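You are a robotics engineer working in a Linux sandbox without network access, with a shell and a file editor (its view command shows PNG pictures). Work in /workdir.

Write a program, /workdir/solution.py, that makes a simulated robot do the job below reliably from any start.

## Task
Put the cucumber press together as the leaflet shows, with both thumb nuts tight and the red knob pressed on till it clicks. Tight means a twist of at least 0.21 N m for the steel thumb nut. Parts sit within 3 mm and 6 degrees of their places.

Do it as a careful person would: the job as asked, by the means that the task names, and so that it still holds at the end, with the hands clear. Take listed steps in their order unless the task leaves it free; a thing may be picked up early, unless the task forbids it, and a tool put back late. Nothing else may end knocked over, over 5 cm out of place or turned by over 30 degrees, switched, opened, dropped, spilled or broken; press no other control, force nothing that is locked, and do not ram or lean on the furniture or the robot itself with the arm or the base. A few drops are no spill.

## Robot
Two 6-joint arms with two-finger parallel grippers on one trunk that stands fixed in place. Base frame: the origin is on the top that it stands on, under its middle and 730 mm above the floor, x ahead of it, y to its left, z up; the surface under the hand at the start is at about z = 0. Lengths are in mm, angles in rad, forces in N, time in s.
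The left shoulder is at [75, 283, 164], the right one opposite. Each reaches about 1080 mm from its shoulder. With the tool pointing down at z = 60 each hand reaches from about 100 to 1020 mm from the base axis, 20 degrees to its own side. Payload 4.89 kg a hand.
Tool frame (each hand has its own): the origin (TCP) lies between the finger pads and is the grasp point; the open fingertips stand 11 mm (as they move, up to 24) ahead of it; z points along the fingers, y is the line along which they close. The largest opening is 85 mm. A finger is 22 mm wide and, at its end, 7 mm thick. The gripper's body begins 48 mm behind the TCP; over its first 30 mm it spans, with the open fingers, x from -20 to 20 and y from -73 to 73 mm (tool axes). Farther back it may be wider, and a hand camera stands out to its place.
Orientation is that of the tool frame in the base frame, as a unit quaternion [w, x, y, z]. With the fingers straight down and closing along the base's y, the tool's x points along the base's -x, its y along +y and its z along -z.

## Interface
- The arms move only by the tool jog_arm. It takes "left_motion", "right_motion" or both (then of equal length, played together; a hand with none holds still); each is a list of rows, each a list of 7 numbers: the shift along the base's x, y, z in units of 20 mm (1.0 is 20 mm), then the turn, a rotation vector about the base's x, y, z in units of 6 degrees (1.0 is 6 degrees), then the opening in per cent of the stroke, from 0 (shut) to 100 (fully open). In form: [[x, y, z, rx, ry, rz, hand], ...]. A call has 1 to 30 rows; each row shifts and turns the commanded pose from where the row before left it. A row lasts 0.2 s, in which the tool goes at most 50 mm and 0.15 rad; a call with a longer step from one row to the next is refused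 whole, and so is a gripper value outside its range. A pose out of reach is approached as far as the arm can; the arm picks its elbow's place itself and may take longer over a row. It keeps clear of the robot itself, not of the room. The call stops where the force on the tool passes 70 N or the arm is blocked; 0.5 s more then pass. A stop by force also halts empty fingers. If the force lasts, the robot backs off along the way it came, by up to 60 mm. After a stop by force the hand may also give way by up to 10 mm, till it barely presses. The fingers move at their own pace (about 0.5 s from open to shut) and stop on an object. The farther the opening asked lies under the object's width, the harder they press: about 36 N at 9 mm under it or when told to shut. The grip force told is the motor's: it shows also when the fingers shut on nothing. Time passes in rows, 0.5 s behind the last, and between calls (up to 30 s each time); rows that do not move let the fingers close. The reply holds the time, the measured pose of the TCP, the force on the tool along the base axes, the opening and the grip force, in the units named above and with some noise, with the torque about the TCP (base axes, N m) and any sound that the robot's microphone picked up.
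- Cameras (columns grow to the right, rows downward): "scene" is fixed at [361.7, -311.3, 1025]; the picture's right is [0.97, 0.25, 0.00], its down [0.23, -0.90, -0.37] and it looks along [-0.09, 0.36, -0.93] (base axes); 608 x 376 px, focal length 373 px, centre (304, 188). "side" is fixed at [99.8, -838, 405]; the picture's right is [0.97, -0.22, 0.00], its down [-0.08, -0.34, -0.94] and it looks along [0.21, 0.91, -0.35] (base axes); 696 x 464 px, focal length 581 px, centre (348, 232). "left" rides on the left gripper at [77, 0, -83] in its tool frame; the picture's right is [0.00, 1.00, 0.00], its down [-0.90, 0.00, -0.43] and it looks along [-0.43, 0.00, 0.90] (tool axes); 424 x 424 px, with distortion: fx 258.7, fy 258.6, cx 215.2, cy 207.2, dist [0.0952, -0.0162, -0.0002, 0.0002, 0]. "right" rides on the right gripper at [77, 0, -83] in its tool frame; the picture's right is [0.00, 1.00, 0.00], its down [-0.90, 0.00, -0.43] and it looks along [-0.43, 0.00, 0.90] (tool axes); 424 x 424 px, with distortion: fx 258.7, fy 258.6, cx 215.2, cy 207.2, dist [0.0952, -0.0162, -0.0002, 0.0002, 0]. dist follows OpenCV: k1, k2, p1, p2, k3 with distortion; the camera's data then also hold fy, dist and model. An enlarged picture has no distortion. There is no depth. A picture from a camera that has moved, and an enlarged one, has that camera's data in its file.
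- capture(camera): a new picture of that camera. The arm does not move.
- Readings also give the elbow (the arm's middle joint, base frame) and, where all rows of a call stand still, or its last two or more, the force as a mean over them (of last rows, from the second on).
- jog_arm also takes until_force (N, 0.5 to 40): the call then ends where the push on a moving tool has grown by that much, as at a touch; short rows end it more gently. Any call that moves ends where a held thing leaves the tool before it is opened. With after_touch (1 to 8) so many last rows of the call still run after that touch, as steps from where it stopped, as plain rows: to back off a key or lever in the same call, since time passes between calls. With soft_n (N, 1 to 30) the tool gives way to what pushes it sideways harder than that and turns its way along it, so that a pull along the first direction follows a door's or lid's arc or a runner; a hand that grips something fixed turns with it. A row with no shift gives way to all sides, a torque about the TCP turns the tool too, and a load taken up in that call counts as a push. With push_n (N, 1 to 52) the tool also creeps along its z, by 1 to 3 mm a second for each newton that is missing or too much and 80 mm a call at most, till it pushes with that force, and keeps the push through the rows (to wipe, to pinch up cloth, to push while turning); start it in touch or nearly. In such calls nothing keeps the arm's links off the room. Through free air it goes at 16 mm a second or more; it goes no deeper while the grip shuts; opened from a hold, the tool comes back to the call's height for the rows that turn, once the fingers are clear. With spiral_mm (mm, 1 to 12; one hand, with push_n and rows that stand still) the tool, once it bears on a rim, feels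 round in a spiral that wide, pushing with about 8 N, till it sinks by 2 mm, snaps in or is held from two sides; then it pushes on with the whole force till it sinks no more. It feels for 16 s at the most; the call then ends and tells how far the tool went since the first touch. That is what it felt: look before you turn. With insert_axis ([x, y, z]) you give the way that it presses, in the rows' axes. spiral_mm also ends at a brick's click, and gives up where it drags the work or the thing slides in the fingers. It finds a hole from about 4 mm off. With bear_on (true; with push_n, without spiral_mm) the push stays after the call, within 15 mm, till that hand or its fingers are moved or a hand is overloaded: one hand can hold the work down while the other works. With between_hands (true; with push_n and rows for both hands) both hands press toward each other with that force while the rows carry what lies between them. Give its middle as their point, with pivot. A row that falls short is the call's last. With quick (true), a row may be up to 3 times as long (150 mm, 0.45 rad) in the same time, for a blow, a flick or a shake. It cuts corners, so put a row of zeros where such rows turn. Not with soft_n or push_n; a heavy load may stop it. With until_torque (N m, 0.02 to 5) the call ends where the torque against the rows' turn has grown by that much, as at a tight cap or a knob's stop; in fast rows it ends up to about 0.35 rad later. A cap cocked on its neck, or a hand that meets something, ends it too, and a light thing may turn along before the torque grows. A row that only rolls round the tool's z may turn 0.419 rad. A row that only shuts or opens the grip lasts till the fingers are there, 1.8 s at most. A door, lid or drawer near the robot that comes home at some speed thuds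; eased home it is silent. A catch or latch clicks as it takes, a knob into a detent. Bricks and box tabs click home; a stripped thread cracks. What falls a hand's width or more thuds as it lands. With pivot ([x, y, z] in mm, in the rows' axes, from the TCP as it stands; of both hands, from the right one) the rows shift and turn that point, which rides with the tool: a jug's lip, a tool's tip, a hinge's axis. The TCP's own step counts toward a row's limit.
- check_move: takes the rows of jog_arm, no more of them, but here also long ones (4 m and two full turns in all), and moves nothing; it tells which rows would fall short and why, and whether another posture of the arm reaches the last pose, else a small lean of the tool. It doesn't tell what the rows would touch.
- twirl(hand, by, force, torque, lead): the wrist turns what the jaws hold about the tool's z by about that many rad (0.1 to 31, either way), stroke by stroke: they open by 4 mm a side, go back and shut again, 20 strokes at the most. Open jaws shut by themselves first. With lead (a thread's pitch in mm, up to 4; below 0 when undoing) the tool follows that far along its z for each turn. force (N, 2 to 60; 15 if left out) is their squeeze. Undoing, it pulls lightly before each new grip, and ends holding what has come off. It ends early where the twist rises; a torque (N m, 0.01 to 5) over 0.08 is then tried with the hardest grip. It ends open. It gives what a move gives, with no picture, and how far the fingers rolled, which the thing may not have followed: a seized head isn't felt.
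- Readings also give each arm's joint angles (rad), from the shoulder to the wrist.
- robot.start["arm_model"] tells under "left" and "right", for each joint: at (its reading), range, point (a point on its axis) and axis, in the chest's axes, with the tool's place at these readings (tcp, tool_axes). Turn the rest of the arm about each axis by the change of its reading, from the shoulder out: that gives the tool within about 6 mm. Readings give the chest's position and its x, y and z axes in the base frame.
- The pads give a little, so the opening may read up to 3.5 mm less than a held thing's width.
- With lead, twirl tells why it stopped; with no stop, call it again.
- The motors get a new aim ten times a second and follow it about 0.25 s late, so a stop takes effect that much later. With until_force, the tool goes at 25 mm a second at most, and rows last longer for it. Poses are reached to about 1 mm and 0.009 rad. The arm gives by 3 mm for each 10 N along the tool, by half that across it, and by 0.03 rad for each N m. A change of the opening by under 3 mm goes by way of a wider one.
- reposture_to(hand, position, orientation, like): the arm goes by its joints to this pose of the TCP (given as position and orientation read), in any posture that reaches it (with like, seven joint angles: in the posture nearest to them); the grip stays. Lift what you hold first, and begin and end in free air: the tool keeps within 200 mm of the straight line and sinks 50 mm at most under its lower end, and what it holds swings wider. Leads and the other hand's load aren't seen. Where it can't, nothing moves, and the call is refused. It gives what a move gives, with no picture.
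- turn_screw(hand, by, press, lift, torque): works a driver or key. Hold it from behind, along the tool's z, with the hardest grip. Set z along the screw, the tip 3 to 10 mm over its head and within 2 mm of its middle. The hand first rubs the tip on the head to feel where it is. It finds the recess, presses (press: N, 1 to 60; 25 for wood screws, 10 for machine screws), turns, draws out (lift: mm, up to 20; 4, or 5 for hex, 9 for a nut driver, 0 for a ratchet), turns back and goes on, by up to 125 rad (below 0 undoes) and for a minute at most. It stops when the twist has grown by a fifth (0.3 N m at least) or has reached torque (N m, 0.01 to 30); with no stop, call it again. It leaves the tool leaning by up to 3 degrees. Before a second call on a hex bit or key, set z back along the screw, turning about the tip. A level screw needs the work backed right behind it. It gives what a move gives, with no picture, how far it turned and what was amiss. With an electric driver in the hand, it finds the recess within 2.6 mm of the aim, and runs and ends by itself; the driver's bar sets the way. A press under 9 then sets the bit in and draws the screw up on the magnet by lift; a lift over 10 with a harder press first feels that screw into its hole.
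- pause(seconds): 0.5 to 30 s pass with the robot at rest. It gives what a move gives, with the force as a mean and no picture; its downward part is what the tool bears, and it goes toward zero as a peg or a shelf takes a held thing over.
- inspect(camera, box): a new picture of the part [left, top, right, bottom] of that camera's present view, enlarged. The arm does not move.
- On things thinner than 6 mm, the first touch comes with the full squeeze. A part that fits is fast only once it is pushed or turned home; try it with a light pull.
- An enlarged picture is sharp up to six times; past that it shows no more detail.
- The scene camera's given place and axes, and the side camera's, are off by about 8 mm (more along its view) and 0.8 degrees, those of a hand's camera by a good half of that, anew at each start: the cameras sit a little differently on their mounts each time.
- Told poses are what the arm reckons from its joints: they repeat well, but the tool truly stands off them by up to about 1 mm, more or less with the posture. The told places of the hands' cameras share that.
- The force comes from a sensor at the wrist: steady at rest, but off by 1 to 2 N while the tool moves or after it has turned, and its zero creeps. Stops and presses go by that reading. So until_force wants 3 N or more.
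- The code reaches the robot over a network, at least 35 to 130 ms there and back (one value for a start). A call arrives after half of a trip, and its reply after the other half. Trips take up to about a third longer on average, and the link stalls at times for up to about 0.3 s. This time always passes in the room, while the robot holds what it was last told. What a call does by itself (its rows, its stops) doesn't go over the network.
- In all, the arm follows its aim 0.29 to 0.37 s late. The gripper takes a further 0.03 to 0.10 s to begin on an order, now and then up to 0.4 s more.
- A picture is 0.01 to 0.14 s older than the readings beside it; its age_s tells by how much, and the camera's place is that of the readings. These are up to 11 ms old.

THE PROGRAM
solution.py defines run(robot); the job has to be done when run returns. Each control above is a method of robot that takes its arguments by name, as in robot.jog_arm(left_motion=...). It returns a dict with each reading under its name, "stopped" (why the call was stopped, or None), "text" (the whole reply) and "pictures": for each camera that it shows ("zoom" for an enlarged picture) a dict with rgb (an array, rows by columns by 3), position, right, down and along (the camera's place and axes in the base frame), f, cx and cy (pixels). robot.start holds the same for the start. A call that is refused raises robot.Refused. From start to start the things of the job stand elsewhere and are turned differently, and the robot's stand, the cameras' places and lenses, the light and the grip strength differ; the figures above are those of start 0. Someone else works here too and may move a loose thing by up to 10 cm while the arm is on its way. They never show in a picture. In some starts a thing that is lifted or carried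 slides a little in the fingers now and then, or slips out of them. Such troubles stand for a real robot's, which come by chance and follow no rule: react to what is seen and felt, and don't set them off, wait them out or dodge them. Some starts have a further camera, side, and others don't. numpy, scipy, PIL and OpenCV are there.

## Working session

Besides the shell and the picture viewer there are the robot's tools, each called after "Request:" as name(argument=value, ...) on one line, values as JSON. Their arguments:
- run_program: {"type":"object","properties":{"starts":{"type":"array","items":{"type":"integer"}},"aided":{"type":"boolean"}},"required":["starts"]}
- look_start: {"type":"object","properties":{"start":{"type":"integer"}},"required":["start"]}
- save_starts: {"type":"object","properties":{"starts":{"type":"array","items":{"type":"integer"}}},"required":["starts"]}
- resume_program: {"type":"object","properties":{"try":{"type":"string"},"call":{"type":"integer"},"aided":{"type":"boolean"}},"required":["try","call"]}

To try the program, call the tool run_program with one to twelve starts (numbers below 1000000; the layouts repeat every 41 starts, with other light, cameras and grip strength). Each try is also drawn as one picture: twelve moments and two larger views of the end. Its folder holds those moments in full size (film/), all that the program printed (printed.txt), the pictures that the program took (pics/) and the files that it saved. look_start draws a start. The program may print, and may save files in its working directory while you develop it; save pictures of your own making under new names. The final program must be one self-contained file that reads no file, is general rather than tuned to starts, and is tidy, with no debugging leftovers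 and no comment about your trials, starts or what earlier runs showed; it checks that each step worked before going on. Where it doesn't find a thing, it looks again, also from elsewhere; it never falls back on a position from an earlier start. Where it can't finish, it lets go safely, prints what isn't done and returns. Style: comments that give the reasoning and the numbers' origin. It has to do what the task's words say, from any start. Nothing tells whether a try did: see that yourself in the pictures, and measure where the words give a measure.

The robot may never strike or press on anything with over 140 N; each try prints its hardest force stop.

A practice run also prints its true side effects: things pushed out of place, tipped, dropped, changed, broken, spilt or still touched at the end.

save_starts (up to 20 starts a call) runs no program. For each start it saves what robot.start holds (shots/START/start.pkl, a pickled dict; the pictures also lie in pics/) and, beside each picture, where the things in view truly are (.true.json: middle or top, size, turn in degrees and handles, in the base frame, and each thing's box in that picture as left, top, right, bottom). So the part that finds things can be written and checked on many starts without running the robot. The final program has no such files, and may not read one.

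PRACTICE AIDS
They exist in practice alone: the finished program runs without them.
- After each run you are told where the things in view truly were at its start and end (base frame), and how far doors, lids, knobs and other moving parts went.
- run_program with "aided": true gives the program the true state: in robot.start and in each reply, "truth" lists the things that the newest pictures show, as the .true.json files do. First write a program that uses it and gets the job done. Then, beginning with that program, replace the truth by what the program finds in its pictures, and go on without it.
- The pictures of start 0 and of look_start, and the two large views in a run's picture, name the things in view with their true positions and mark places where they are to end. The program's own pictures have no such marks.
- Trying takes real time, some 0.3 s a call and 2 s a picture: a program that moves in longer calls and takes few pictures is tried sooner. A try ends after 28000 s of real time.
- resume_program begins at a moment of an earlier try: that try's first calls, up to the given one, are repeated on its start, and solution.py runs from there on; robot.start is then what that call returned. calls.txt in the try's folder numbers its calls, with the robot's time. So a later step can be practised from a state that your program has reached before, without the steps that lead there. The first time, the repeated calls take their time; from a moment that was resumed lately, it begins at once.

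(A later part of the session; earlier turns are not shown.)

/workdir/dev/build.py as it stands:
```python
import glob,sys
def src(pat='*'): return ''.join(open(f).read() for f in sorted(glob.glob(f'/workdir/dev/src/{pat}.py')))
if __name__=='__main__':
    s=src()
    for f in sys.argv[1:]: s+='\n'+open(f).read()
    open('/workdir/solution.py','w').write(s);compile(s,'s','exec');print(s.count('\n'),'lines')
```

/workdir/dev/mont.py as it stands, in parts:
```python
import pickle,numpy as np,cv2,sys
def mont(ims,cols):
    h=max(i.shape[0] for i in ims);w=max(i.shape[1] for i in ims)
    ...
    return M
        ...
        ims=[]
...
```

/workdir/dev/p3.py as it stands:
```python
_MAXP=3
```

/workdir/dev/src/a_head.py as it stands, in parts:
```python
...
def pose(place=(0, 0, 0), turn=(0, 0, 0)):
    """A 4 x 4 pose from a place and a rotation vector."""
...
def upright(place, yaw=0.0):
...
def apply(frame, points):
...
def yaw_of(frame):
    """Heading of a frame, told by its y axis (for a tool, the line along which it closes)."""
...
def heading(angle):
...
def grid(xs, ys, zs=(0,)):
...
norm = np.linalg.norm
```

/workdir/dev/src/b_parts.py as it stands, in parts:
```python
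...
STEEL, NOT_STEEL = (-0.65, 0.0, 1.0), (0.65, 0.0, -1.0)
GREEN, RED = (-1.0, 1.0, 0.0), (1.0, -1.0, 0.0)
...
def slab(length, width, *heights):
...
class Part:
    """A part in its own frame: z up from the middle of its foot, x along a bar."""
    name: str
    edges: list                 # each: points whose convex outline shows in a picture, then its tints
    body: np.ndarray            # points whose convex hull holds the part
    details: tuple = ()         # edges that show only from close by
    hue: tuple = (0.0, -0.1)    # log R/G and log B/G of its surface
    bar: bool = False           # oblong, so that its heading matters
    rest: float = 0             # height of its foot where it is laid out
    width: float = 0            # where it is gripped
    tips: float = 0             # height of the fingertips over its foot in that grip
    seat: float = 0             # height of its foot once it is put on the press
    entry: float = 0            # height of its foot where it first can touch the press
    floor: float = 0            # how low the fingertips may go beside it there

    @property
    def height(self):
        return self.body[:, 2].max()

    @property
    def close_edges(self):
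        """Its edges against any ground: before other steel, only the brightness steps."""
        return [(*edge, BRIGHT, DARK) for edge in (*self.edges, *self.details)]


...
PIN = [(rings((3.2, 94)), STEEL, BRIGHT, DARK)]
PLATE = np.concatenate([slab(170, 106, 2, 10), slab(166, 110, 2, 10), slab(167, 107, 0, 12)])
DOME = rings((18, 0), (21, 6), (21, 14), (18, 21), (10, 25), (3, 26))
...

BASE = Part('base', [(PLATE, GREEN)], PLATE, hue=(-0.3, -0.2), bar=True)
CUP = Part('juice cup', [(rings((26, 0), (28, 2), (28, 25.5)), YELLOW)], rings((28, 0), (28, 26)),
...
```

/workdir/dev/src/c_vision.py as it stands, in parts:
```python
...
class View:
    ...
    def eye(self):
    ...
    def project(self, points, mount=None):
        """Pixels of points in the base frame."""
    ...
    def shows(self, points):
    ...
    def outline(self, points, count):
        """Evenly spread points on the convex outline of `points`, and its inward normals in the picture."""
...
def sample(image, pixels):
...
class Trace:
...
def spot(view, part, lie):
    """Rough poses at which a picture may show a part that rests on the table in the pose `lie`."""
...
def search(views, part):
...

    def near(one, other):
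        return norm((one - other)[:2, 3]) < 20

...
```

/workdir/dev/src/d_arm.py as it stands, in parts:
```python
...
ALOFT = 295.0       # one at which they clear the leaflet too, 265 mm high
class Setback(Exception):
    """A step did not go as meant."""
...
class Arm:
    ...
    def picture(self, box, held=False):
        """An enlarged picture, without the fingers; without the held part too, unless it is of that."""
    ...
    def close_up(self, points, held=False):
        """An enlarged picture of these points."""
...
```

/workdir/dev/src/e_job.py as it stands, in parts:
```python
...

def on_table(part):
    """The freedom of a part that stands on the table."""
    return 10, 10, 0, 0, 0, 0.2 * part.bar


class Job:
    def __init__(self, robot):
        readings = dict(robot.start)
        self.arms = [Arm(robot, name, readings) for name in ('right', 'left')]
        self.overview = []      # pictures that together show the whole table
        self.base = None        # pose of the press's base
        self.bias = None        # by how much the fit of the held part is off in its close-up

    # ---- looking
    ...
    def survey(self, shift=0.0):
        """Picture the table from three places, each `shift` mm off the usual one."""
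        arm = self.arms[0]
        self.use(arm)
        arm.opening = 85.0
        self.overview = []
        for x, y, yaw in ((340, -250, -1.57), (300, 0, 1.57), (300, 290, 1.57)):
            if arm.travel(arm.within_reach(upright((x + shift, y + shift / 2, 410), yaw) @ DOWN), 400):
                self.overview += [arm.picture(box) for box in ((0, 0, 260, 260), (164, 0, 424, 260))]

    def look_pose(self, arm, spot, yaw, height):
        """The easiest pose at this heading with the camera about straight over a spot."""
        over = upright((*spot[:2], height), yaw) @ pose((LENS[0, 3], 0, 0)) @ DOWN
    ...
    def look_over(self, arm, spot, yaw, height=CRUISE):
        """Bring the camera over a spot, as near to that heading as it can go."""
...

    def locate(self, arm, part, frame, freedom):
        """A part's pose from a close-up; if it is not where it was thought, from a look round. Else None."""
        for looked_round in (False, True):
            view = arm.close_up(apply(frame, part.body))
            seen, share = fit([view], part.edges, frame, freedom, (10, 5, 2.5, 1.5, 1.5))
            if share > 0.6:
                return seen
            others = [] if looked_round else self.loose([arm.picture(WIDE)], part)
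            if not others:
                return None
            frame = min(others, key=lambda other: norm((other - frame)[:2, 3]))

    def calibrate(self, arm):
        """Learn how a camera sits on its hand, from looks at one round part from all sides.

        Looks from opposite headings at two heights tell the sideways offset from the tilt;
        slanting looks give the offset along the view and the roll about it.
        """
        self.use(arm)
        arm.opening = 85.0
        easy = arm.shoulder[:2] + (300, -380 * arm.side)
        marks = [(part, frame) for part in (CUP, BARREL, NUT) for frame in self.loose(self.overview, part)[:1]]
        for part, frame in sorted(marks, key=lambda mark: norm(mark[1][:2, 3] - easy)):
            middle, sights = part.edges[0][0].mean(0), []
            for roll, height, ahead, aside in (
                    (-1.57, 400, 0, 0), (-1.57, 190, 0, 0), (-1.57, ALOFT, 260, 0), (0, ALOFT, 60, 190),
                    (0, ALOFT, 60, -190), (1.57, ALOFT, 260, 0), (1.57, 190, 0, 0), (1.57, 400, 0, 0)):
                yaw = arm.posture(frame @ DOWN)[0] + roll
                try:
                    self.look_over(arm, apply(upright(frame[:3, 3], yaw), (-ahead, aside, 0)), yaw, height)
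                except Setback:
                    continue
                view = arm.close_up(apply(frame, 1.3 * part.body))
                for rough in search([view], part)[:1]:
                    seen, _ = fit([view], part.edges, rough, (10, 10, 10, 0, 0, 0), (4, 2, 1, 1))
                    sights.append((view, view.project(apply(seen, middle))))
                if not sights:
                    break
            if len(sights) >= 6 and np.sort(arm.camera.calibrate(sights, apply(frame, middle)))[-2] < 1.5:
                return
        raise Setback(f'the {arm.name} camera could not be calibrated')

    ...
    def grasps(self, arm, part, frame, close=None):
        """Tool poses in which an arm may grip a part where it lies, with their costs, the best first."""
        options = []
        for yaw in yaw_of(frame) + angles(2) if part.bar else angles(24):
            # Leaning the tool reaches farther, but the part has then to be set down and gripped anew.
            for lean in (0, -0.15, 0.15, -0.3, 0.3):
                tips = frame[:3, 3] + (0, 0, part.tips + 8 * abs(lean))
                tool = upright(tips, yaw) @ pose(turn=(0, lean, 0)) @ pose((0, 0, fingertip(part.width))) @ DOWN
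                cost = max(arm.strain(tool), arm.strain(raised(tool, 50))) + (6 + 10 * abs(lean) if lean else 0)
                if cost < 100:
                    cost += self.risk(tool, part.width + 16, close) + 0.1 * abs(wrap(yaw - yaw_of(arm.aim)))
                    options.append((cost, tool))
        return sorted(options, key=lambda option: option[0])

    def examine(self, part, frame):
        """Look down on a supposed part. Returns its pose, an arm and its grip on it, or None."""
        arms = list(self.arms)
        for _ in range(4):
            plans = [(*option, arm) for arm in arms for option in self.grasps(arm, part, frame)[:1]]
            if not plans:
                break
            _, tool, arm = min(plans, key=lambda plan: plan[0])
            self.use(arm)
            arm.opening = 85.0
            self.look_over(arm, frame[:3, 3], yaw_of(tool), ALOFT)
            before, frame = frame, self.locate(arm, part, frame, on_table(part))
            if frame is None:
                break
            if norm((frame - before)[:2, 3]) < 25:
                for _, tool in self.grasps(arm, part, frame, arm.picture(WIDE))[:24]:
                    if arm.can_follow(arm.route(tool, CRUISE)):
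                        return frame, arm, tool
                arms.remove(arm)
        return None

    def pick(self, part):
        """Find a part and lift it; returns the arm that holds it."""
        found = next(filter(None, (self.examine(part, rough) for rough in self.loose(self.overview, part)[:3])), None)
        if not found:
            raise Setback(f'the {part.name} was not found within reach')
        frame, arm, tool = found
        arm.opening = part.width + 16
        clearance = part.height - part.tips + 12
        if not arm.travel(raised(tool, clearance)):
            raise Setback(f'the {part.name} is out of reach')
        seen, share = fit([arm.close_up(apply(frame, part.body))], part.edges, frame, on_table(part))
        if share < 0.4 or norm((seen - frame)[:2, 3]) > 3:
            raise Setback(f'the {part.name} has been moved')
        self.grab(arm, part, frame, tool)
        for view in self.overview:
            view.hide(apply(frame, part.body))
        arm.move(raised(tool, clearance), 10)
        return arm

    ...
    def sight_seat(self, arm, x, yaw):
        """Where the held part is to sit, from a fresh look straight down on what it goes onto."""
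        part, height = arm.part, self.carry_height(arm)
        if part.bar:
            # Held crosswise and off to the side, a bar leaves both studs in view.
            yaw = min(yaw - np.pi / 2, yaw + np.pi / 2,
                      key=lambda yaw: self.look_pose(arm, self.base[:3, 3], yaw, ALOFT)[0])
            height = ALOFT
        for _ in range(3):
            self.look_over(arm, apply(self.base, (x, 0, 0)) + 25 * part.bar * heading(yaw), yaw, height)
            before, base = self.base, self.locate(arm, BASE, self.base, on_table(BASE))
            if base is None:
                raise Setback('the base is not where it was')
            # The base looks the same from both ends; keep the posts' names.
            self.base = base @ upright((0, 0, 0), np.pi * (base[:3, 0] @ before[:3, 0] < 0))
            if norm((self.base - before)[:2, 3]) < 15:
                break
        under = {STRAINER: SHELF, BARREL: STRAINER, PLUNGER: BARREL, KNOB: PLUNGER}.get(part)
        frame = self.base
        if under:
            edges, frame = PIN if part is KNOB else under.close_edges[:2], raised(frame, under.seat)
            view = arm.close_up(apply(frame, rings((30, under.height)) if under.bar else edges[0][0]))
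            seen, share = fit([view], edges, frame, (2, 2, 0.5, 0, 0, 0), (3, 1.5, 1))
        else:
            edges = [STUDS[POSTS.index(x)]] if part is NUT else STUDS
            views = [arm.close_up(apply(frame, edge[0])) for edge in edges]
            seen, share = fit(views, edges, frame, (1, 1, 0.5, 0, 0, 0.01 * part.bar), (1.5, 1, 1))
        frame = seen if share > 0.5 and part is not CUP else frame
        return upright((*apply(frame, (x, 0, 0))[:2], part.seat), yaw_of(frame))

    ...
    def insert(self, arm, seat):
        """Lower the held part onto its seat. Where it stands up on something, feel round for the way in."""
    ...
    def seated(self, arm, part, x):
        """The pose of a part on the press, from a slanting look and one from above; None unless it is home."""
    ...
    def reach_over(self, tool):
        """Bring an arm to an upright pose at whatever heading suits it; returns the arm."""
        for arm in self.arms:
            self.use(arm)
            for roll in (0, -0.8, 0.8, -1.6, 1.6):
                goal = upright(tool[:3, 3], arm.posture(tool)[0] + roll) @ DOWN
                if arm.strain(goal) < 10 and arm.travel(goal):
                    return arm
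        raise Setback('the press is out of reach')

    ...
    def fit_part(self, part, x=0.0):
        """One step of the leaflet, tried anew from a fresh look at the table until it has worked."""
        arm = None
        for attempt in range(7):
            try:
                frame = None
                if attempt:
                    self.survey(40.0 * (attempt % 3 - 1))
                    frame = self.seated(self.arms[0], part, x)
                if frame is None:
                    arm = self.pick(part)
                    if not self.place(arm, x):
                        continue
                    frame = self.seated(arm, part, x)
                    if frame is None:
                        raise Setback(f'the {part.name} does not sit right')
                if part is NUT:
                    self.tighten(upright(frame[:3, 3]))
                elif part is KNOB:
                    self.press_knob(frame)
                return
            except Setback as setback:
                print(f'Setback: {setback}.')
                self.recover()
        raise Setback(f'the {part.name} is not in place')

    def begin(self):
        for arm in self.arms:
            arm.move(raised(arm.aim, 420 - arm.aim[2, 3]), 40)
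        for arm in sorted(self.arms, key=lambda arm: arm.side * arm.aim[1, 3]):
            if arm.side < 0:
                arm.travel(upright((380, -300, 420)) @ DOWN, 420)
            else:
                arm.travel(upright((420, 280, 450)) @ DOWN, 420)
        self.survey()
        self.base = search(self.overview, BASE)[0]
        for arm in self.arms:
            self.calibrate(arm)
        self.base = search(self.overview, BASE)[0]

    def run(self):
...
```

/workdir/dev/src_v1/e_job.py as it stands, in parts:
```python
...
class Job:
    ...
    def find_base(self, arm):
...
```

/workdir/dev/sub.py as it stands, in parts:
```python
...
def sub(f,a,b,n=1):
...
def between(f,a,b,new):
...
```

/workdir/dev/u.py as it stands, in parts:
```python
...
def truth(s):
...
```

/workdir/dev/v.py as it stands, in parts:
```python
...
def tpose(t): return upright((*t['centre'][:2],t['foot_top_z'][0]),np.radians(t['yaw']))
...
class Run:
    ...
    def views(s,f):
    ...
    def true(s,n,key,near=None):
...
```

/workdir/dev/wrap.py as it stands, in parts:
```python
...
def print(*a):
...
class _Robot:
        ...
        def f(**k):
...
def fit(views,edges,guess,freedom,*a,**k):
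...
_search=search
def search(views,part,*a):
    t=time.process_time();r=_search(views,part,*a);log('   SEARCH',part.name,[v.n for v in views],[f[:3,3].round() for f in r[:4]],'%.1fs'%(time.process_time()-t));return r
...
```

Request:
run_program(starts=[7,35], aided=true)

```text
start 7: the program ran to its end; ended at 270 s after 183 calls; force stops 0; side effects: none; picture: runs/018_start7/film.png
truly, at the start (base frame, mm): press base middle [173.0, -95.0, 76.0], turned 77.0 degrees; juice cup middle [233.0, 109.0, 13.0], turned 125.0 degrees; press shelf middle [227.0, 248.0, 15.0], turned 23.0 degrees; strainer funnel middle [440.0, -19.0, 16.0], turned -154.0 degrees; press barrel middle [332.0, -88.0, 30.0], turned 142.0 degrees; press plunger middle [421.0, -148.0, 47.0], turned 74.0 degrees; press yoke middle [195.0, 325.0, 17.0], turned 23.0 degrees; steel thumb nut middle [353.0, -229.0, 8.0], turned 52.0 degrees; steel thumb nut middle [392.0, -320.0, 8.0], turned 66.0 degrees; palm knob middle [442.0, -244.0, 13.0], turned -51.0 degrees; cucumber press leaflet middle [607.0, -63.0, 133.0], turned -88.0 degrees; strainer rest middle [365.0, 120.0, 9.0], turned -90.0 degrees; bar rest middle [212.0, 283.0, 6.0], turned 23.0 degrees
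truly, at the end (base frame, mm): press base middle [173.0, -95.0, 76.0], turned 77.0 degrees; juice cup middle [173.0, -95.0, 25.0], turned 101.0 degrees; press shelf middle [440.0, 260.0, 3.0], turned -135.0 degrees; strainer funnel middle [440.0, -19.0, 16.0], turned -154.0 degrees; press barrel middle [332.0, -88.0, 30.0], turned 142.0 degrees; press plunger middle [421.0, -148.0, 47.0], turned 74.0 degrees; press yoke middle [195.0, 325.0, 17.0], turned 23.0 degrees; steel thumb nut middle [353.0, -229.0, 8.0], turned 52.0 degrees; steel thumb nut middle [392.0, -320.0, 8.0], turned 66.0 degrees; palm knob middle [442.0, -244.0, 13.0], turned -51.0 degrees; strainer rest middle [365.0, 120.0, 9.0], turned -90.0 degrees; cucumber press leaflet middle [607.0, -63.0, 133.0], turned -88.0 degrees; bar rest middle [212.0, 283.0, 6.0], turned 23.0 degrees
[128] Setback: the base is not where it was.
[160] Setback: the shelf was not found within reach.
[183] Setback: the shelf was not found within reach.
abort

start 35: the program ran to its end; ended at 316 s after 230 calls; force stops 0; side effects: none; picture: runs/018_start35/film.png
truly, at the start (base frame, mm): press base middle [210.0, 13.0, 76.0], turned 178.0 degrees; juice cup middle [466.0, 126.0, 13.0], turned 101.0 degrees; press shelf middle [275.0, 301.0, 15.0], turned -24.0 degrees; strainer funnel middle [375.0, 84.0, 16.0], turned -139.0 degrees; press barrel middle [338.0, -210.0, 30.0], turned -139.0 degrees; press plunger middle [357.0, -45.0, 47.0], turned -37.0 degrees; press yoke middle [309.0, 377.0, 17.0], turned -24.0 degrees; steel thumb nut middle [437.0, -49.0, 8.0], turned 102.0 degrees; steel thumb nut middle [255.0, -90.0, 8.0], turned -48.0 degrees; palm knob middle [555.0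, -301.0, 13.0], turned 125.0 degrees; cucumber press leaflet middle [622.0, 36.0, 133.0], turned -91.0 degrees; bar rest middle [291.0, 336.0, 6.0], turned -24.0 degrees; strainer rest middle [365.0, 170.0, 9.0], turned -90.0 degrees
truly, at the end (base frame, mm): press base middle [210.0, 13.0, 76.0], turned 178.0 degrees; juice cup middle [209.0, 13.0, 25.0], turned 111.0 degrees; press shelf middle [220.0, 180.0, 3.0], turned -135.0 degrees; strainer funnel middle [375.0, 84.0, 16.0], turned -139.0 degrees; press barrel middle [338.0, -210.0, 30.0], turned -139.0 degrees; press plunger middle [357.0, -45.0, 47.0], turned -37.0 degrees; press yoke middle [309.0, 377.0, 17.0], turned -24.0 degrees; steel thumb nut middle [437.0, -49.0, 8.0], turned 102.0 degrees; steel thumb nut middle [255.0, -90.0, 8.0], turned -48.0 degrees; palm knob middle [555.0, -301.0, 13.0], turned 125.0 degrees; strainer rest middle [365.0, 170.0, 9.0], turned -90.0 degrees; bar rest middle [291.0, 336.0, 6.0], turned -24.0 degrees; cucumber press leaflet middle [622.0, 36.0, 133.0], turned -91.0 degrees
[175] Setback: the base is not where it was.
[207] Setback: the shelf was not found within reach.
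[230] Setback: the shelf was not found within reach.
abort
```

```bash
cd /workdir; grep -h "FIT\|MOUNT\|SEARCH base\|real" runs/018_start7/log.txt | grep -v "FIT calib"| cut -c1-190; grep -h "MOUNT\|FIT locate" runs/018_start35/log.txt | cut -c1-190; cd dev; python3 show.py 018_start7,018_start35 locate BASE 400 4
```

```text
   SEARCH base [11, 12, 15, 16, 19, 20] [array([176., -97.,   0.]), array([ 169., -126.,    0.])] 2.8s
   MOUNT [-1.05  0.95  5.86] [0.19 0.46 0.29] miss [0.11 0.22 0.36 0.14 0.06 0.22 0.19 0.16]
   MOUNT [0.37 1.89 0.17] [ 0.1   0.13 -0.18] miss [0.1  0.26 0.21 0.11 0.19 0.2  0.17 0.21]
   SEARCH base [11, 12, 15, 16, 19, 20] [array([173., -95.,   0.]), array([ 166., -124.,    0.]), array([181., -62.,   0.])] 2.5s
   FIT locate CUP [75] q1.00 [232.8 109.5   0. ] d [0.2 0.2 0. ] [0. 0. 0.] ERR [-0.2  0.5  0. ] tilt 0/0.0
   FIT pick CUP [80] q1.00 [233.2 109.3   0. ] d [ 0.3 -0.2  0. ] [0. 0. 0.] ERR [0.2 0.3 0. ] tilt 0/0.0
   FIT grab CUP [85] q1.00 [233.2 109.5  -0.6] d [ 0.2  0.2 -0.7] [-0.   1.3  0. ] ERR [ 0.4  0.8 -0.6] tilt 0/1.3
   FIT locate BASE [90] q0.86 [173.2 -95.4   0. ] d [-0.5 -0.2  0. ] [ 0.   0.  -0.4] ERR [ 0.2 -0.4  0.5] tilt 0/0.0
   FIT sight_seat STUDS [91, 92] q0.97 [173.4 -94.5   0.1] d [0.8 0.  0.1] [0. 0. 0.] ERR [0.4 0.5 0.6] tilt 0/0.0
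   FIT gauge CUP [95] q1.00 [173.1 -94.8  40.2] d [-0.2  0.1  0.3] [-0. -1.  0.] ERR [ 0.2  0.3 -0.8] tilt 0/0.4
   FIT gauge CUP [99] q0.99 [173.1 -95.   11.7] d [ 0.1 -0.   0.4] [-0.  -0.2  0. ] ERR [ 0.3  0.2 -0.3] tilt 0/1.2
   FIT seated CUP [104, 107] q1.00 [172.6 -95.3  11.8] d [-0.1  0.6 -0.2] [-0.3 -0.1  0. ] ERR [-0.5 -0.3 -0.2] tilt 0/0.3
   FIT locate SHELF [110] q0.92 [226.5 248.1  12. ] d [0.1 0.4 0. ] [0. 0. 0.] ERR [-0.5  0.1  0. ] tilt 0/0.0
   FIT pick SHELF [116] q0.93 [227.1 248.3  12. ] d [ 0.6 -0.1  0. ] [ 0.  0. -0.] ERR [0.1 0.3 0. ] tilt 0/0.0
   FIT grab SHELF [121] q0.98 [227.1 248.   12.1] d [-0.5  0.2 -0.4] [ 0.  -0.1 -0.1] ERR [0.1 0.  0.1] tilt 0/0.2
   FIT locate BASE [127] q0.57 [173.3 -94.9   0. ] d [0.4 0.  0. ] [0.  0.  0.4] ERR [0.3 0.1 0.5] tilt 0/0.0
   SEARCH base [128] [] 0.4s
   FIT gauge SHELF [131] q0.97 [439.9 259.5  38.5] d [-0.2 -0.2 -0.2] [0.  0.1 0.1] ERR [-0.1 -0.5 -0.5] tilt 0/0.1
   FIT seated SHELF [152, 155] q0.30 [173.4 -95.1  51.5] d [ 0.3 -0.1 -0.5] [-0.   0.5  0.4] ERR [-266.6 -355.    51.5] tilt 0/0.5
   FIT locate SHELF [158] q0.33 [439.4 257.9  12. ] d [ 2.5 -2.4  0. ] [0.  0.  0.4] ERR [-0.6 -2.1 12. ] tilt 0/0.0
   FIT locate SHELF [160] q0.32 [441.  259.9  12. ] d [ 1.4 -0.6  0. ] [ 0.   0.  -0.5] ERR [ 1.  -0.1 12. ] tilt 0/0.0
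   FIT seated SHELF [175, 178] q0.33 [173.5 -94.8  50.4] d [ 0.6 -0.2 -1.6] [-0.   0.   0.4] ERR [-266.5 -354.8   50.4] tilt 0/0.0
   FIT locate SHELF [181] q0.32 [438.9 258.1  12. ] d [ 1.7 -1.4  0. ] [0.  0.  0.3] ERR [-1.1 -1.9 12. ] tilt 0/0.0
   FIT locate SHELF [183] q0.31 [440.5 260.1  12. ] d [ 1.5 -0.6  0. ] [ 0.   0.  -0.6] ERR [ 0.5  0.1 12. ] tilt 0/0.0
real 213 s, cpu 46
   MOUNT [-2.26 -0.65  7.28] [-0.07  0.02  0.1 ] miss [0.25 0.49 0.72 0.23 0.31 0.39 0.4  0.29]
   MOUNT [ -0.69   3.64 -10.68] [-0.07 -0.01 -0.26] miss [0.19 0.23 0.24 0.07 0.27 0.17 0.4  0.12]
   FIT locate CUP [75] q1.00 [465.4 126.1   0. ] d [ 0.1 -0.4  0. ] [0. 0. 0.] ERR [-0.6  0.1  0. ] tilt 0/0.0
   FIT locate BASE [90] q0.80 [206.4  13.2   0. ] d [-2.3  0.6  0. ] [0.  0.  0.6] ERR [-3.6  0.2  0.5] tilt 0/0.0
   FIT locate SHELF [158] q0.72 [275.1 301.4  12. ] d [0.3 0.4 0. ] [0.  0.  0.1] ERR [0.1 0.4 0. ] tilt 0/0.0
   FIT locate BASE [174] q0.37 [209.9  13.1   0. ] d [ 3.6 -0.   0. ] [0.  0.  0.4] ERR [-0.1  0.1  0.5] tilt 0/0.0
   FIT locate SHELF [205] q0.34 [221.  181.4  12. ] d [-0.7  1.2  0. ] [0.  0.  0.2] ERR [ 1.   1.4 12. ] tilt 0/0.0
   FIT locate SHELF [207] q0.35 [220.8 181.5  12. ] d [0.5 0.6 0. ] [0.  0.  0.2] ERR [ 0.8  1.5 12. ] tilt 0/0.0
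   FIT locate SHELF [228] q0.35 [221.5 180.9  12. ] d [-0.9  1.4  0. ] [ 0.   0.  -0.3] ERR [ 1.5  0.9 12. ] tilt 0/0.0
   FIT locate SHELF [230] q0.34 [219.1 179.7  12. ] d [-0.7  0.7  0. ] [ 0.   0.  -0.3] ERR [-0.9 -0.3 12. ] tilt 0/0.0
4
```

View /tmp/m.png

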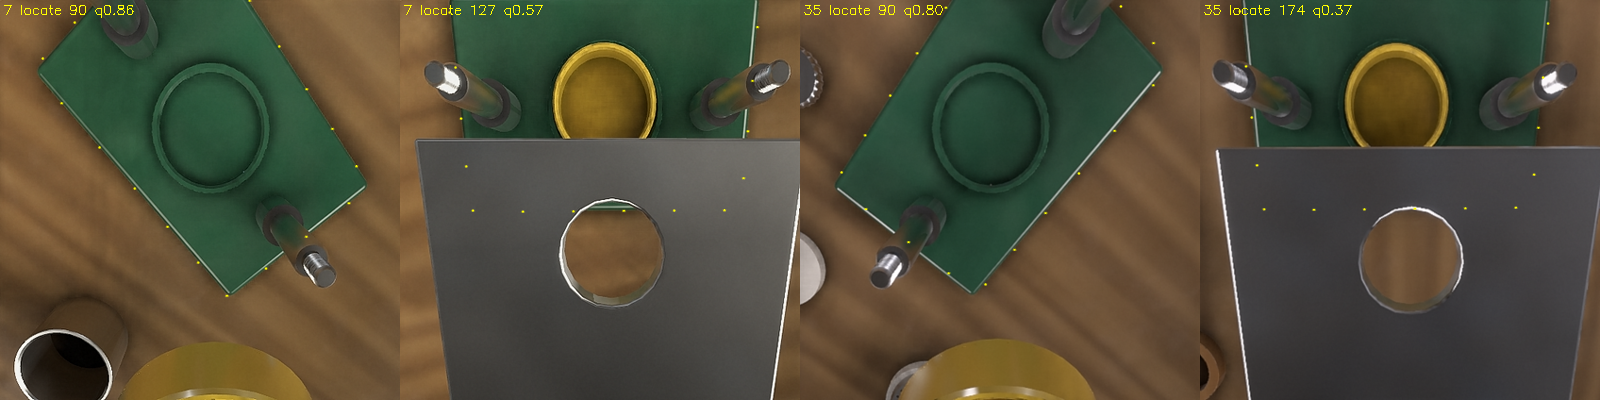

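```bash
cd /workdir/dev && cat > t9.py <<'E'
from v import *
print([t for t in truth(7) if t['name']=='press base'])
ims=[]
for name,n in(('018_start7',90),('018_start35',90)):
    R=Run(name);f=[f for f in R.fits if f['views'][0]==n][0];v=R.views(f)[0];t=R.true(n,'press base');F=tpose(t)
    xs=np.arange(-95,95,.25);ys=np.arange(-65,65,.25);P=apply(F,grid(xs,ys,(12,))).reshape(len(ys),len(xs),3)
    im=np.uint8(np.clip(np.exp(sample(v.log,v.project(P)))-12,0,255))[:,:,::-1].copy()
    for x in(-85,-80,80,85): im[::6,int((x+95)*4)]=255
    for y in(-55,-50,50,55): im[int((y+65)*4),::6]=255
    ims.append(im)
cv2.imwrite('/tmp/m.png',np.hstack(ims))
E
python3 t9.py | cut -c1-250
```

```text
[{'name': 'press base', 'centre': [173.0, -95.0, 76.0], 'size': [170.0, 110.0, 153.0], 'yaw': 77.0, 'tilt': 0, 'foot_top_z': [0.0, 153.0], 'box': [273, 213, 354, 374]}]
```

View /tmp/m.png

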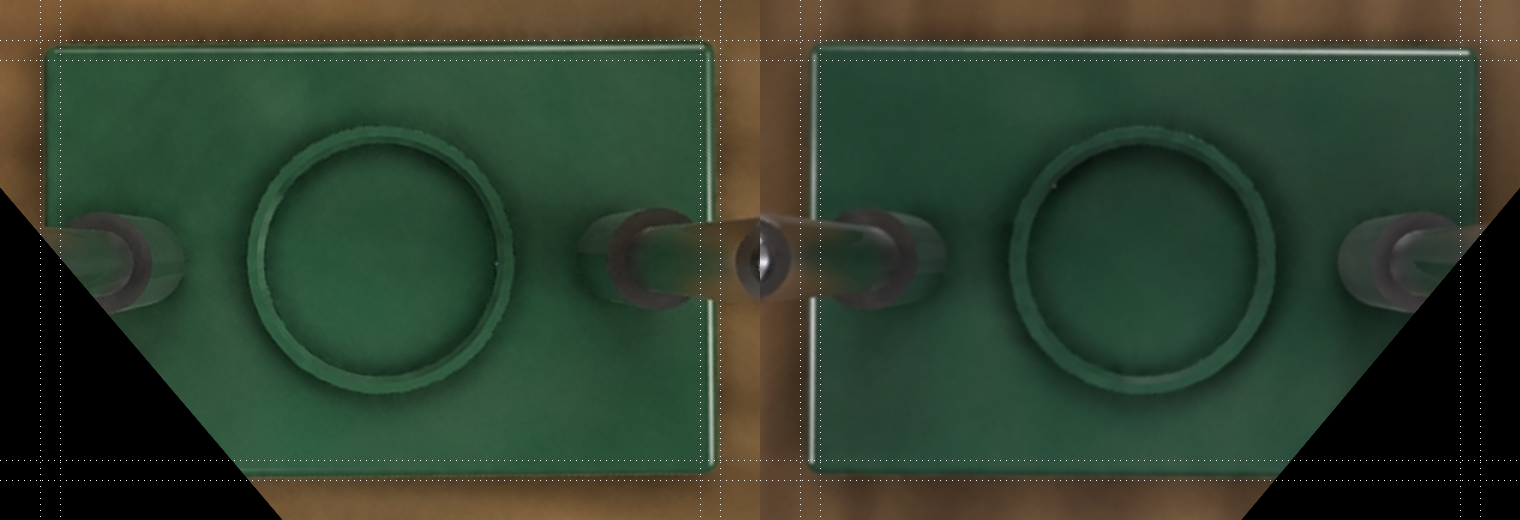

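```bash
cd /workdir/dev && python3 - <<'E'
import sys;sys.path.insert(0,'/workdir/dev')
from sub import *
f='b_parts.py'
sub(f,"slab(170, 106, 2, 10), slab(166, 110, 2, 10), slab(167, 107, 0, 12)","slab(169.4, 105, 3, 9), slab(165, 109.2, 3, 9), slab(166, 106, 0.4, 11.6)")
sub(f,"[(PLATE, GREEN)]","[(PLATE, STEEL)]")
sub(f,"    rest: float = 0             # height of its foot where it is laid out","    rests: tuple = (0,)         # heights at which its foot may lie, the usual one first")
sub(f,"rest=12","rests=(12, 0)",0)
f='c_vision.py'
between(f,'def search(','    def near(','''def fit_standing(view, part, guess, reaches=(6, 3, 1.5)):
    """Fit a part that stands level to one picture."""
    frame, _ = fit([view], part.edges, guess, (10, 10, 6, 0, 0, 0.2 * part.bar), reaches)
    # From one place the height is vague: move along the line of sight to the nearest that can be.
    sight = apply(frame, part.edges[0][0].mean(0)) - view.eye[:3, 3]
    rise = min(np.subtract(part.rests, frame[2, 3]), key=abs)
    return fit([view], part.edges, pose(sight * rise / sight[2]) @ frame, (10, 10, 0, 0, 0, 0.2 * part.bar), (2, 1.5))


def search(views, part):
    """Poses at which the pictures show a part on the table, the clearest first."""
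    found = []
    for view in views:
        for rough in spot(view, part, pose((0, 0, part.rests[0]))):
            frame, share = fit_standing(view, part, rough)
            rim = view.outline(apply(frame, part.edges[0][0]), 40)[0]
            colour = sample(view.log, view.project(0.7 * rim + 0.3 * rim.mean(0)))
            hue = np.median(colour[:, ::2] - colour[:, 1:2], 0)
            share *= view.shows(rim).mean()
            # Glare and colour cast shift a hue by up to 0.3.
            if share > 0.45 and norm(hue - part.hue) < 0.45:
                found.append((share, frame))

''')
f='e_job.py'
between(f,'def on_table','class Job','')
sub(f,"def locate(self, arm, part, frame, freedom):","def locate(self, arm, part, frame):")
sub(f,'''            view = arm.close_up(apply(frame, part.body))
            seen, share = fit([view], part.edges, frame, freedom, (10, 5, 2.5, 1.5, 1.5))
''','''            seen, share = fit_standing(arm.close_up(apply(frame, part.body)), part, frame, (10, 5, 2.5))
''')
sub(f,"self.locate(arm, part, frame, on_table(part))","self.locate(arm, part, frame)")
sub(f,"fit([arm.close_up(apply(frame, part.body))], part.edges, frame, on_table(part))","fit_standing(arm.close_up(apply(frame, part.body)), part, frame)")
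sub(f,"part.tips + 8 * abs(lean))","max(part.tips, 1.5 - frame[2, 3]) + 8 * abs(lean))")
between(f,"        for _ in range(3):\n            self.look_over(arm, apply(self.base","        under =","        self.find_base(arm, x, 20 * part.bar, yaw, height)\n")
sub(f,"    def calibrate(self, arm):",'''    def find_base(self, arm, x, ahead, yaw, height):
        """Locate the base, with the camera `ahead` of the point `x` on its long axis."""
        for _ in range(3):
            self.look_over(arm, apply(self.base, (x, 0, 0)) + ahead * heading(yaw), yaw, height)
            before, base = self.base, self.locate(arm, BASE, self.base)
            if base is None:
                break
            self.move_base(base)
            if norm((base - before)[:2, 3]) < 15:
                return
        raise Setback('the base is not where it was seen')

    def move_base(self, base):
        """Note a new pose of the base. It looks the same from both ends, and the posts keep their names."""
        flipped = self.base is not None and base[:3, 0] @ self.base[:3, 0] < 0
        self.base = base @ upright((0, 0, 0), np.pi * flipped)

    def calibrate(self, arm):''')
sub(f,'''(164, 0, 424, 260))]
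''','''(164, 0, 424, 260))]
        for base in search(self.overview, BASE)[:1]:
            self.move_base(base)
''')
sub(f,'''                    frame = self.seated(self.arms[0], part, x)
''','''                    self.find_base(self.arms[0], 0, -40, yaw_of(self.arms[0].aim), ALOFT)
                    frame = self.seated(self.arms[0], part, x)
''')
sub(f,'''        self.base = search(self.overview, BASE)[0]
        for arm in self.arms:
            self.calibrate(arm)
        self.base = search(self.overview, BASE)[0]
''','''        for arm in self.arms:
            self.calibrate(arm)
''')
sub(f,"(1, 1, 0.5, 0, 0, 0.01 * part.bar), (1.5, 1, 1))","(1.5, 1.5, 0.5, 0, 0, 0.02 * part.bar), (2.5, 1.2, 1))")
E
cd /workdir; python3 dev/build.py dev/wrap.py dev/p3.py
```

```text
1136 lines
```

Request:
run_program(starts=[7,35], aided=true)

```text
start 7: the program ran to its end; ended at 728 s after 558 calls; force stops 0; side effects: none; picture: runs/019_start7/film.png
truly, at the start (base frame, mm): press base middle [173.0, -95.0, 76.0], turned 77.0 degrees; juice cup middle [233.0, 109.0, 13.0], turned 125.0 degrees; press shelf middle [227.0, 248.0, 15.0], turned 23.0 degrees; strainer funnel middle [440.0, -19.0, 16.0], turned -154.0 degrees; press barrel middle [332.0, -88.0, 30.0], turned 142.0 degrees; press plunger middle [421.0, -148.0, 47.0], turned 74.0 degrees; press yoke middle [195.0, 325.0, 17.0], turned 23.0 degrees; steel thumb nut middle [353.0, -229.0, 8.0], turned 52.0 degrees; steel thumb nut middle [392.0, -320.0, 8.0], turned 66.0 degrees; palm knob middle [442.0, -244.0, 13.0], turned -51.0 degrees; cucumber press leaflet middle [607.0, -63.0, 133.0], turned -88.0 degrees; strainer rest middle [365.0, 120.0, 9.0], turned -90.0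 degrees; bar rest middle [212.0, 283.0, 6.0], turned 23.0 degrees
truly, at the end (base frame, mm): press base middle [173.0, -95.0, 76.0], turned 75.0 degrees; juice cup middle [172.0, -96.0, 25.0], turned 99.0 degrees; press shelf middle [172.0, -96.0, 55.0], turned -105.0 degrees; strainer funnel middle [172.0, -95.0, 58.0], turned -154.0 degrees; press barrel middle [172.0, -95.0, 98.0], turned 136.0 degrees; press plunger middle [172.0, -94.0, 121.0], turned 65.0 degrees; press yoke middle [172.0, -94.0, 134.0], turned 74.0 degrees; steel thumb nut middle [189.0, -37.0, 147.0], turned -65.0 degrees; steel thumb nut middle [157.0, -153.0, 147.0], turned -2.0 degrees; palm knob middle [172.0, -94.0, 170.0], turned -166.0 degrees; strainer rest middle [365.0, 120.0, 9.0], turned -90.0 degrees; bar rest middle [212.0, 283.0, 6.0], turned 23.0 degrees
END

start 35: the program ran to its end; ended at 964 s after 733 calls; force stops 0; side effects: none; picture: runs/019_start35/film.png
truly, at the start (base frame, mm): press base middle [210.0, 13.0, 76.0], turned 178.0 degrees; juice cup middle [466.0, 126.0, 13.0], turned 101.0 degrees; press shelf middle [275.0, 301.0, 15.0], turned -24.0 degrees; strainer funnel middle [375.0, 84.0, 16.0], turned -139.0 degrees; press barrel middle [338.0, -210.0, 30.0], turned -139.0 degrees; press plunger middle [357.0, -45.0, 47.0], turned -37.0 degrees; press yoke middle [309.0, 377.0, 17.0], turned -24.0 degrees; steel thumb nut middle [437.0, -49.0, 8.0], turned 102.0 degrees; steel thumb nut middle [255.0, -90.0, 8.0], turned -48.0 degrees; palm knob middle [555.0, -301.0, 13.0], turned 125.0 degrees; cucumber press leaflet middle [622.0, 36.0, 133.0], turned -91.0 degrees; bar rest middle [291.0, 336.0, 6.0], turned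 -24.0 degrees; strainer rest middle [365.0, 170.0, 9.0], turned -90.0 degrees
truly, at the end (base frame, mm): press base middle [210.0, 14.0, 76.0], turned 178.0 degrees; juice cup middle [210.0, 14.0, 25.0], turned 110.0 degrees; press shelf middle [210.0, 15.0, 55.0], turned 178.0 degrees; strainer funnel middle [211.0, 14.0, 58.0], turned -178.0 degrees; press barrel middle [211.0, 14.0, 98.0], turned -130.0 degrees; press plunger middle [211.0, 14.0, 121.0], turned -150.0 degrees; press yoke middle [210.0, 15.0, 134.0], turned 178.0 degrees; steel thumb nut middle [150.0, 16.0, 147.0], turned -166.0 degrees; steel thumb nut middle [270.0, 11.0, 147.0], turned -137.0 degrees; palm knob middle [211.0, 14.0, 170.0], turned 28.0 degrees; strainer rest middle [365.0, 170.0, 9.0], turned -90.0 degrees; bar rest middle [291.0, 336.0, 6.0], turned -24.0 degrees; cucumber press leaflet middle [622.0, 36.0, 133.0], turned -91.0 degrees
[373] Setback: the plunger does not go home.
END
```

```bash
cd /workdir; for s in 7 35; do grep -h "FIT\|TWIST\|real\|PRINT\|heard" runs/019_start$s/log.txt | grep -v "FIT calib\|fit_standing\|FIT tighten\|FIT grab" | sed -E 's/ +/ /g; s/\[ /[/g; s/ \]/]/g; s/(q[0-9.]+) \[[^]]*\]/\1/' | cut -c1-170 | awk '/gauge PLUNGER/{n++; if(n>6)next}1'; done
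```

```text
 FIT sight_seat STUDS [91, 92] q0.98 d [0.8 -0.8 0.] [0. 0. -0.] ERR [0.9 0.4 0.5] tilt 0/0.0
 FIT gauge CUP [95] q1.00 d [-0. -0.1 0.6] [0. -0.9 0.] ERR [0.1 0. 0.1] tilt 0/0.5
 FIT gauge CUP [99] q0.99 d [0.1 -0.1 0.5] [-0. 0.2 -0.] ERR [0.6 0.2 -0.1] tilt 0/1.5
 FIT seated CUP [104, 107] q0.97 d [-0. 0. -0.3] [0.2 -0.1 0.] ERR [-0. -0.2 -0.3] tilt 0/0.3
 FIT sight_seat STUDS [128, 129] q0.97 d [0.5 -0.4 0.1] [0. 0. -0.2] ERR [0.3 0.5 0.6] tilt 0/0.0
 FIT gauge SHELF [132] q0.98 d [-0.2 -0.1 -3.5] [-0. -0. -0.1] ERR [0.1 -0.3 0.6] tilt 0/0.3
 FIT gauge SHELF [137] q0.56 d [0.2 -0.1 -0.2] [0. -0. -0.1] ERR [0.2 -0.3 0.4] tilt 0/0.1
 FIT seated SHELF [142, 145] q0.81 d [-0.3 -0.1 -0.5] [-0.1 -0. -0.2] ERR [-0.2 -0.2 -0.5] tilt 0/0.1
 FIT sight_seat SHELF [164] q0.86 d [0.5 0.2 -0.] [0. 0. -0.] ERR [-0.2 0.1 -0.] tilt 0/0.0
 FIT gauge STRAINER [167] q0.91 d [0.5 0.2 -4.7] [-0.1 0.2 -0.] ERR [-0.3 0.5 0.2] tilt 0/0.7
 FIT gauge STRAINER [171] q0.81 d [-0.1 0.1 -0.4] [-0.1 -0.4 -0.] ERR [0.2 0.5 -0.1] tilt 0/0.4
 FIT seated STRAINER [176, 179] q0.93 d [0.7 0.6 0.5] [0.4 0.4 0.] ERR [-0.4 0.5 0.5] tilt 0/0.5
 FIT sight_seat STRAINER [198] q0.99 d [0.2 0.3 0.] [0. 0. -0.] ERR [-0.4 0.4 0.] tilt 0/0.0
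 FIT gauge BARREL [201] q0.90 d [-0. 0.2 -1.2] [-0.1 0.1 0.] ERR [0.1 -0.3 -0.2] tilt 0/0.5
 FIT gauge BARREL [205] q0.98 d [0. 0. 0.5] [-0. -0.1 -0.] ERR [0.1 -0.2 0.6] tilt 0/0.3
 FIT seated BARREL [210, 213] q0.96 d [0.2 0.3 0.6] [0.3 0.3 -0.] ERR [-0.3 -0.4 0.6] tilt 0/0.4
 FIT sight_seat BARREL [232] q0.90 d [0.5 0.1 0.1] [0. 0. 0.] ERR [-0.1 -0.2 0.1] tilt 0/0.0
 FIT gauge PLUNGER [235] q0.84 d [-0.2 -0. 0.9] [0.1 -0.5 -0.] ERR [-1.7 -0.6 3.7] tilt 0/1.8
 FIT gauge PLUNGER [239] q0.58 d [-0. -0. 0.3] [0. -0.4 -0.] ERR [-1.4 -1.8 4.1] tilt 1/1.7
 FIT seated PIN [244, 247] q0.72 d [0. 0.9 2.1] [0. 0. 0.] ERR [-1. -1.4 2.1] tilt 0/0.0
 FIT sight_seat STUDS [266, 267] q0.94 d [0.5 -0.5 0.1] [0. 0. -0.3] ERR [0.2 0.5 0.6] tilt 0/0.0
 FIT gauge YOKE [270] q1.00 d [0.3 -0.3 0.4] [0. -0.1 0.] ERR [0.2 -0.1 -0.2] tilt 0/0.2
 FIT gauge YOKE [274] q0.86 d [0.8 -0.1 -0.2] [0. -0.4 0.3] ERR [-0.1 0.3 -0.9] tilt 0/0.4
 FIT seated YOKE [279, 282] q0.86 d [1. -0. -1.] [0.4 -0.1 -0.1] ERR [-0.1 -0. -1.] tilt 0/0.4
 FIT sight_seat STUDS [301] q0.89 d [0.1 0.2 0.] [0. 0. 0.] ERR [-0.1 0.9 0.5] tilt 0/0.0
 FIT gauge NUT [304] q0.98 d [-0.1 -0. -0.4] [0. 1. 0.] ERR [-0.4 -0.5 0.8] tilt 2/0.1
 FIT gauge NUT [308] q0.99 d [-0.2 -0.2 0.1] [0.1 -0.4 0.] ERR [-0.4 -0.5 1.2] tilt 0/1.1
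 FIT seated NUT [313, 316] q0.97 d [-0.2 -0.4 -1.] [-0.7 -0.8 0.] ERR [0.3 0.1 0.] tilt 0/1.1
 TWIST 0.33 [5, 9, 13, 29, 29, 26, 23, 22, 31, 43, 49, 7]
 FIT sight_seat STUDS [410] q0.82 d [-0.1 -0.4 0.] [0. 0. -0.] ERR [0.7 0.9 0.5] tilt 0/0.0
 FIT gauge NUT [413] q0.99 d [-0.3 -0. -0.1] [0. -0.5 0.] ERR [-0.1 -0.2 0.5] tilt 0/2.1
 FIT gauge NUT [417] q1.00 d [-0.2 -0.2 0.1] [0.1 -0.5 0.] ERR [0.4 -0. 0.9] tilt 0/2.0
 FIT seated NUT [422, 425] q0.95 d [-1. -0.6 -0.4] [-0.6 -0.6 -0.] ERR [0.4 -0. 0.6] tilt 0/0.9
 TWIST 0.29 [5, 6, 5, 24, 37, 44, 8]
 FIT sight_seat PIN [538] q0.59 d [-0.9 0.3 0.] [0. 0. 0.] ERR [-0.4 -2.3 0.] tilt 0/0.0
 FIT gauge KNOB [541] q0.98 d [-0.2 0.3 -0.3] [-0.1 -0.6 0.] ERR [-0.1 -0.6 1.3] tilt 1/1.6
 FIT gauge KNOB [545] q1.00 d [-0.2 0. -0.2] [-0. -0.7 0.] ERR [-0.8 -0.4 1.9] tilt 0/2.1
 FIT seated KNOB [550, 553] q0.78 d [0.2 0.7 3.2] [-0.1 -0. 0.] ERR [-0.6 -0.1 2.2] tilt 0/0.1
557 726s jog_a r move<press_knob n30 [172.0, -94.5, 207.0] F [-0.7, -0.4, 1.3] M [0.01, -0.08, 0.02] w 0.0 23.0 ey430 heard: snap stopped in row 23 (right hand): TOUCH
real 909 s, cpu 54
 FIT sight_seat STUDS [116, 117] q0.97 d [0.3 0.4 0.] [0. 0. -0.] ERR [-0.1 0.3 0.5] tilt 0/0.0
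 FIT gauge CUP [120] q1.00 d [-0. -0.1 -0.3] [0. -0.5 0.] ERR [-0.5 -0.1 -0.4] tilt 0/0.2
 FIT gauge CUP [124] q1.00 d [0.1 -0. -0.2] [0. 0.1 -0.] ERR [0.1 0.4 -0.4] tilt 0/0.4
 FIT seated CUP [129, 132] q0.99 d [0.1 0.7 0.1] [0.2 0.1 -0.] ERR [-0.3 0.6 0.1] tilt 0/0.2
 FIT sight_seat STUDS [152, 153] q0.86 d [0.1 0.3 0.1] [0. 0. -0.2] ERR [-0.3 0.3 0.6] tilt 0/0.0
 FIT gauge SHELF [156] q0.98 d [-0. 0.4 -4.1] [-0. 0.2 0.] ERR [0.3 -0.5 -0.2] tilt 0/0.2
 FIT gauge SHELF [161] q0.41 d [-0.1 0.3 -0.7] [-0. 0.1 -0.1] ERR [-0.5 -0.8 -0.5] tilt 0/0.4
 FIT seated SHELF [166, 169] q0.79 d [1.5 0.5 -2.1] [-0.2 0.6 -0.] ERR [0.2 -0.5 -2.1] tilt 0/0.6
 FIT sight_seat SHELF [193] q0.90 d [1.7 0.9 -0.] [0. 0. 0.] ERR [0.2 -0.2 -0.] tilt 0/0.0
 FIT gauge STRAINER [196] q0.85 d [-0.2 0.1 0.1] [-0.1 0.3 0.] ERR [-0.4 0.3 0.2] tilt 0/0.8
 FIT gauge STRAINER [200] q0.86 d [-0.2 0.3 -0.1] [-0.1 0.2 0.] ERR [-0.3 0.4 -0.4] tilt 0/0.7
 FIT seated STRAINER [205, 208] q0.93 d [0.8 0.5 0.2] [-0.3 0.2 -0.] ERR [-0.7 0.4 0.2] tilt 0/0.4
 FIT sight_seat STRAINER [227] q0.99 d [1.1 0.5 0.] [0. 0. 0.] ERR [-0.6 0.5 0.] tilt 0/0.0
 FIT gauge BARREL [230] q0.93 d [0.1 0.1 0.1] [-0.1 0.2 0.] ERR [-0.5 -0.1 0.1] tilt 0/0.4
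 FIT gauge BARREL [234] q0.97 d [0.1 0.1 -0.] [-0.1 0.2 0.] ERR [0.1 0.2 0.2] tilt 0/0.4
 FIT seated BARREL [239, 242] q0.97 d [1.1 1.1 0.4] [-0.1 0.3 -0.] ERR [-0.4 0.2 0.4] tilt 0/0.3
 FIT sight_seat BARREL [261] q0.90 d [1.3 1.3 -0.] [0. 0. 0.] ERR [-0.3 0.3 -0.] tilt 0/0.0
 FIT gauge PLUNGER [264] q0.89 d [-0.2 0.2 0.1] [-0. -0.4 0.] ERR [-0.1 0.6 -0.5] tilt 1/0.3
 FIT gauge PLUNGER [268] q0.56 d [-0.1 0.1 2.4] [-0.2 -1.9 -0.] ERR [-0.5 -1. 2.] tilt 0/1.4
 FIT gauge PLUNGER [270] q0.58 d [-0. 0.1 1.1] [-0.1 -0.7 -0.] ERR [-0.9 -1.5 3.2] tilt 0/2.3
 FIT gauge PLUNGER [274] q0.59 d [-0. 0.1 0.6] [-0.3 -0.6 -0.] ERR [-1.3 -1.3 3.5] tilt 2/0.5
 FIT gauge PLUNGER [276] q0.59 d [-0. 0. 0.4] [-0.2 -0.2 -0.] ERR [-1.7 -1.4 3.7] tilt 2/0.5
 FIT gauge PLUNGER [280] q0.58 d [0. 0.1 0.1] [-0.2 0.1 0.] ERR [-2. -1.1 4.1] tilt 3/0.4
PRINT Setback: the plunger does not go home.
 FIT seated PIN [400, 403] q0.41 d [1.1 0.6 -0.3] [0. 0. 0.] ERR [-9.5 -166.5 73.7] tilt 0/0.0
 FIT sight_seat BARREL [422] q0.90 d [2. -0.1 0.] [0. 0. 0.] ERR [-0.4 -0.1 0.] tilt 0/0.0
 FIT seated PIN [434, 437] q0.97 d [1.4 -0.3 0.4] [0. 0. 0.] ERR [0. -0.3 0.4] tilt 0/0.0
 FIT sight_seat STUDS [457, 458] q0.85 d [0.1 0.4 0.2] [0. 0. -0.1] ERR [-0.2 0.3 0.7] tilt 0/0.0
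 FIT gauge YOKE [461] q0.99 d [0.3 0.2 0.2] [-0. -0.5 0.] ERR [-0.4 0.3 -1.] tilt 0/0.4
 FIT gauge YOKE [465] q0.80 d [0.2 0.2 0.3] [-0. 0.4 0.2] ERR [0.1 -0.5 -0.2] tilt 0/0.2
 FIT seated YOKE [470, 473] q0.81 d [-0.1 0.3 0.2] [-0.2 1.1 0.] ERR [-0.3 -0.7 0.2] tilt 0/1.2
 FIT sight_seat STUDS [497] q0.80 d [-0.1 -0.4 0.] [0. 0. 0.] ERR [-0.4 -0.3 0.5] tilt 0/0.0
 FIT gauge NUT [500] q0.85 d [-0.1 0.2 0.7] [-0. -0.3 -0.] ERR [-0.7 -0.9 1.5] tilt 1/1.0
 FIT gauge NUT [504] q0.99 d [-0. 0. 0.6] [0. -0.2 0.] ERR [-1.2 -1.1 1.3] tilt 0/0.8
 FIT seated NUT [509, 512] q0.91 d [0.3 0.4 -1.1] [0.6 -0.9 -0.] ERR [-0. -0.1 -0.1] tilt 0/1.1
 TWIST 0.31 [-17, -20, -21, 10, 13, 10, -20]
 FIT sight_seat STUDS [608] q0.86 d [-0.1 0. 0.] [0. 0. -0.] ERR [0.9 0.4 0.5] tilt 0/0.0
 FIT gauge NUT [611] q0.85 d [-0.1 0.2 0.2] [-0.1 -0.3 0.] ERR [-0.1 -0.1 0.1] tilt 1/1.7
 FIT gauge NUT [615] q0.98 d [-0.1 0.2 0.6] [-0.1 -0.3 0.] ERR [0. 0.5 0.6] tilt 0/1.9
 FIT seated NUT [620, 623] q0.90 d [-0.6 0.9 -1.1] [0.7 -0.8 0.] ERR [0.3 0.9 -0.1] tilt 0/1.1
 TWIST 0.34 [-17, -22, -24, -12, 1, 13, 23, -21]
 FIT sight_seat PIN [713] q0.99 d [1.2 0.6 0.] [0. 0. 0.] ERR [-0.4 0.2 0.] tilt 0/0.0
 FIT gauge KNOB [716] q1.00 d [0.1 0. 0.3] [-0. -0.2 -0.] ERR [-0.4 -0.8 0.8] tilt 1/1.9
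 FIT gauge KNOB [720] q0.99 d [0.1 0. 0.6] [-0. -0.1 -0.] ERR [-0.8 -1. 1.9] tilt 0/1.7
 FIT seated KNOB [725, 728] q0.81 d [1.1 0.6 3.1] [0.1 0. 0.] ERR [-0.5 0.2 2.1] tilt 0/0.1
732 962s jog_a r move<press_knob n30 [211.4, 13.9, 206.7] F [-0.4, -0.9, 1.8] M [0.06, -0.05, 0.02] w 0.0 26.4 ey430 heard: snap stopped in row 23 (right hand): TOUCH
real 1148 s, cpu 71
```

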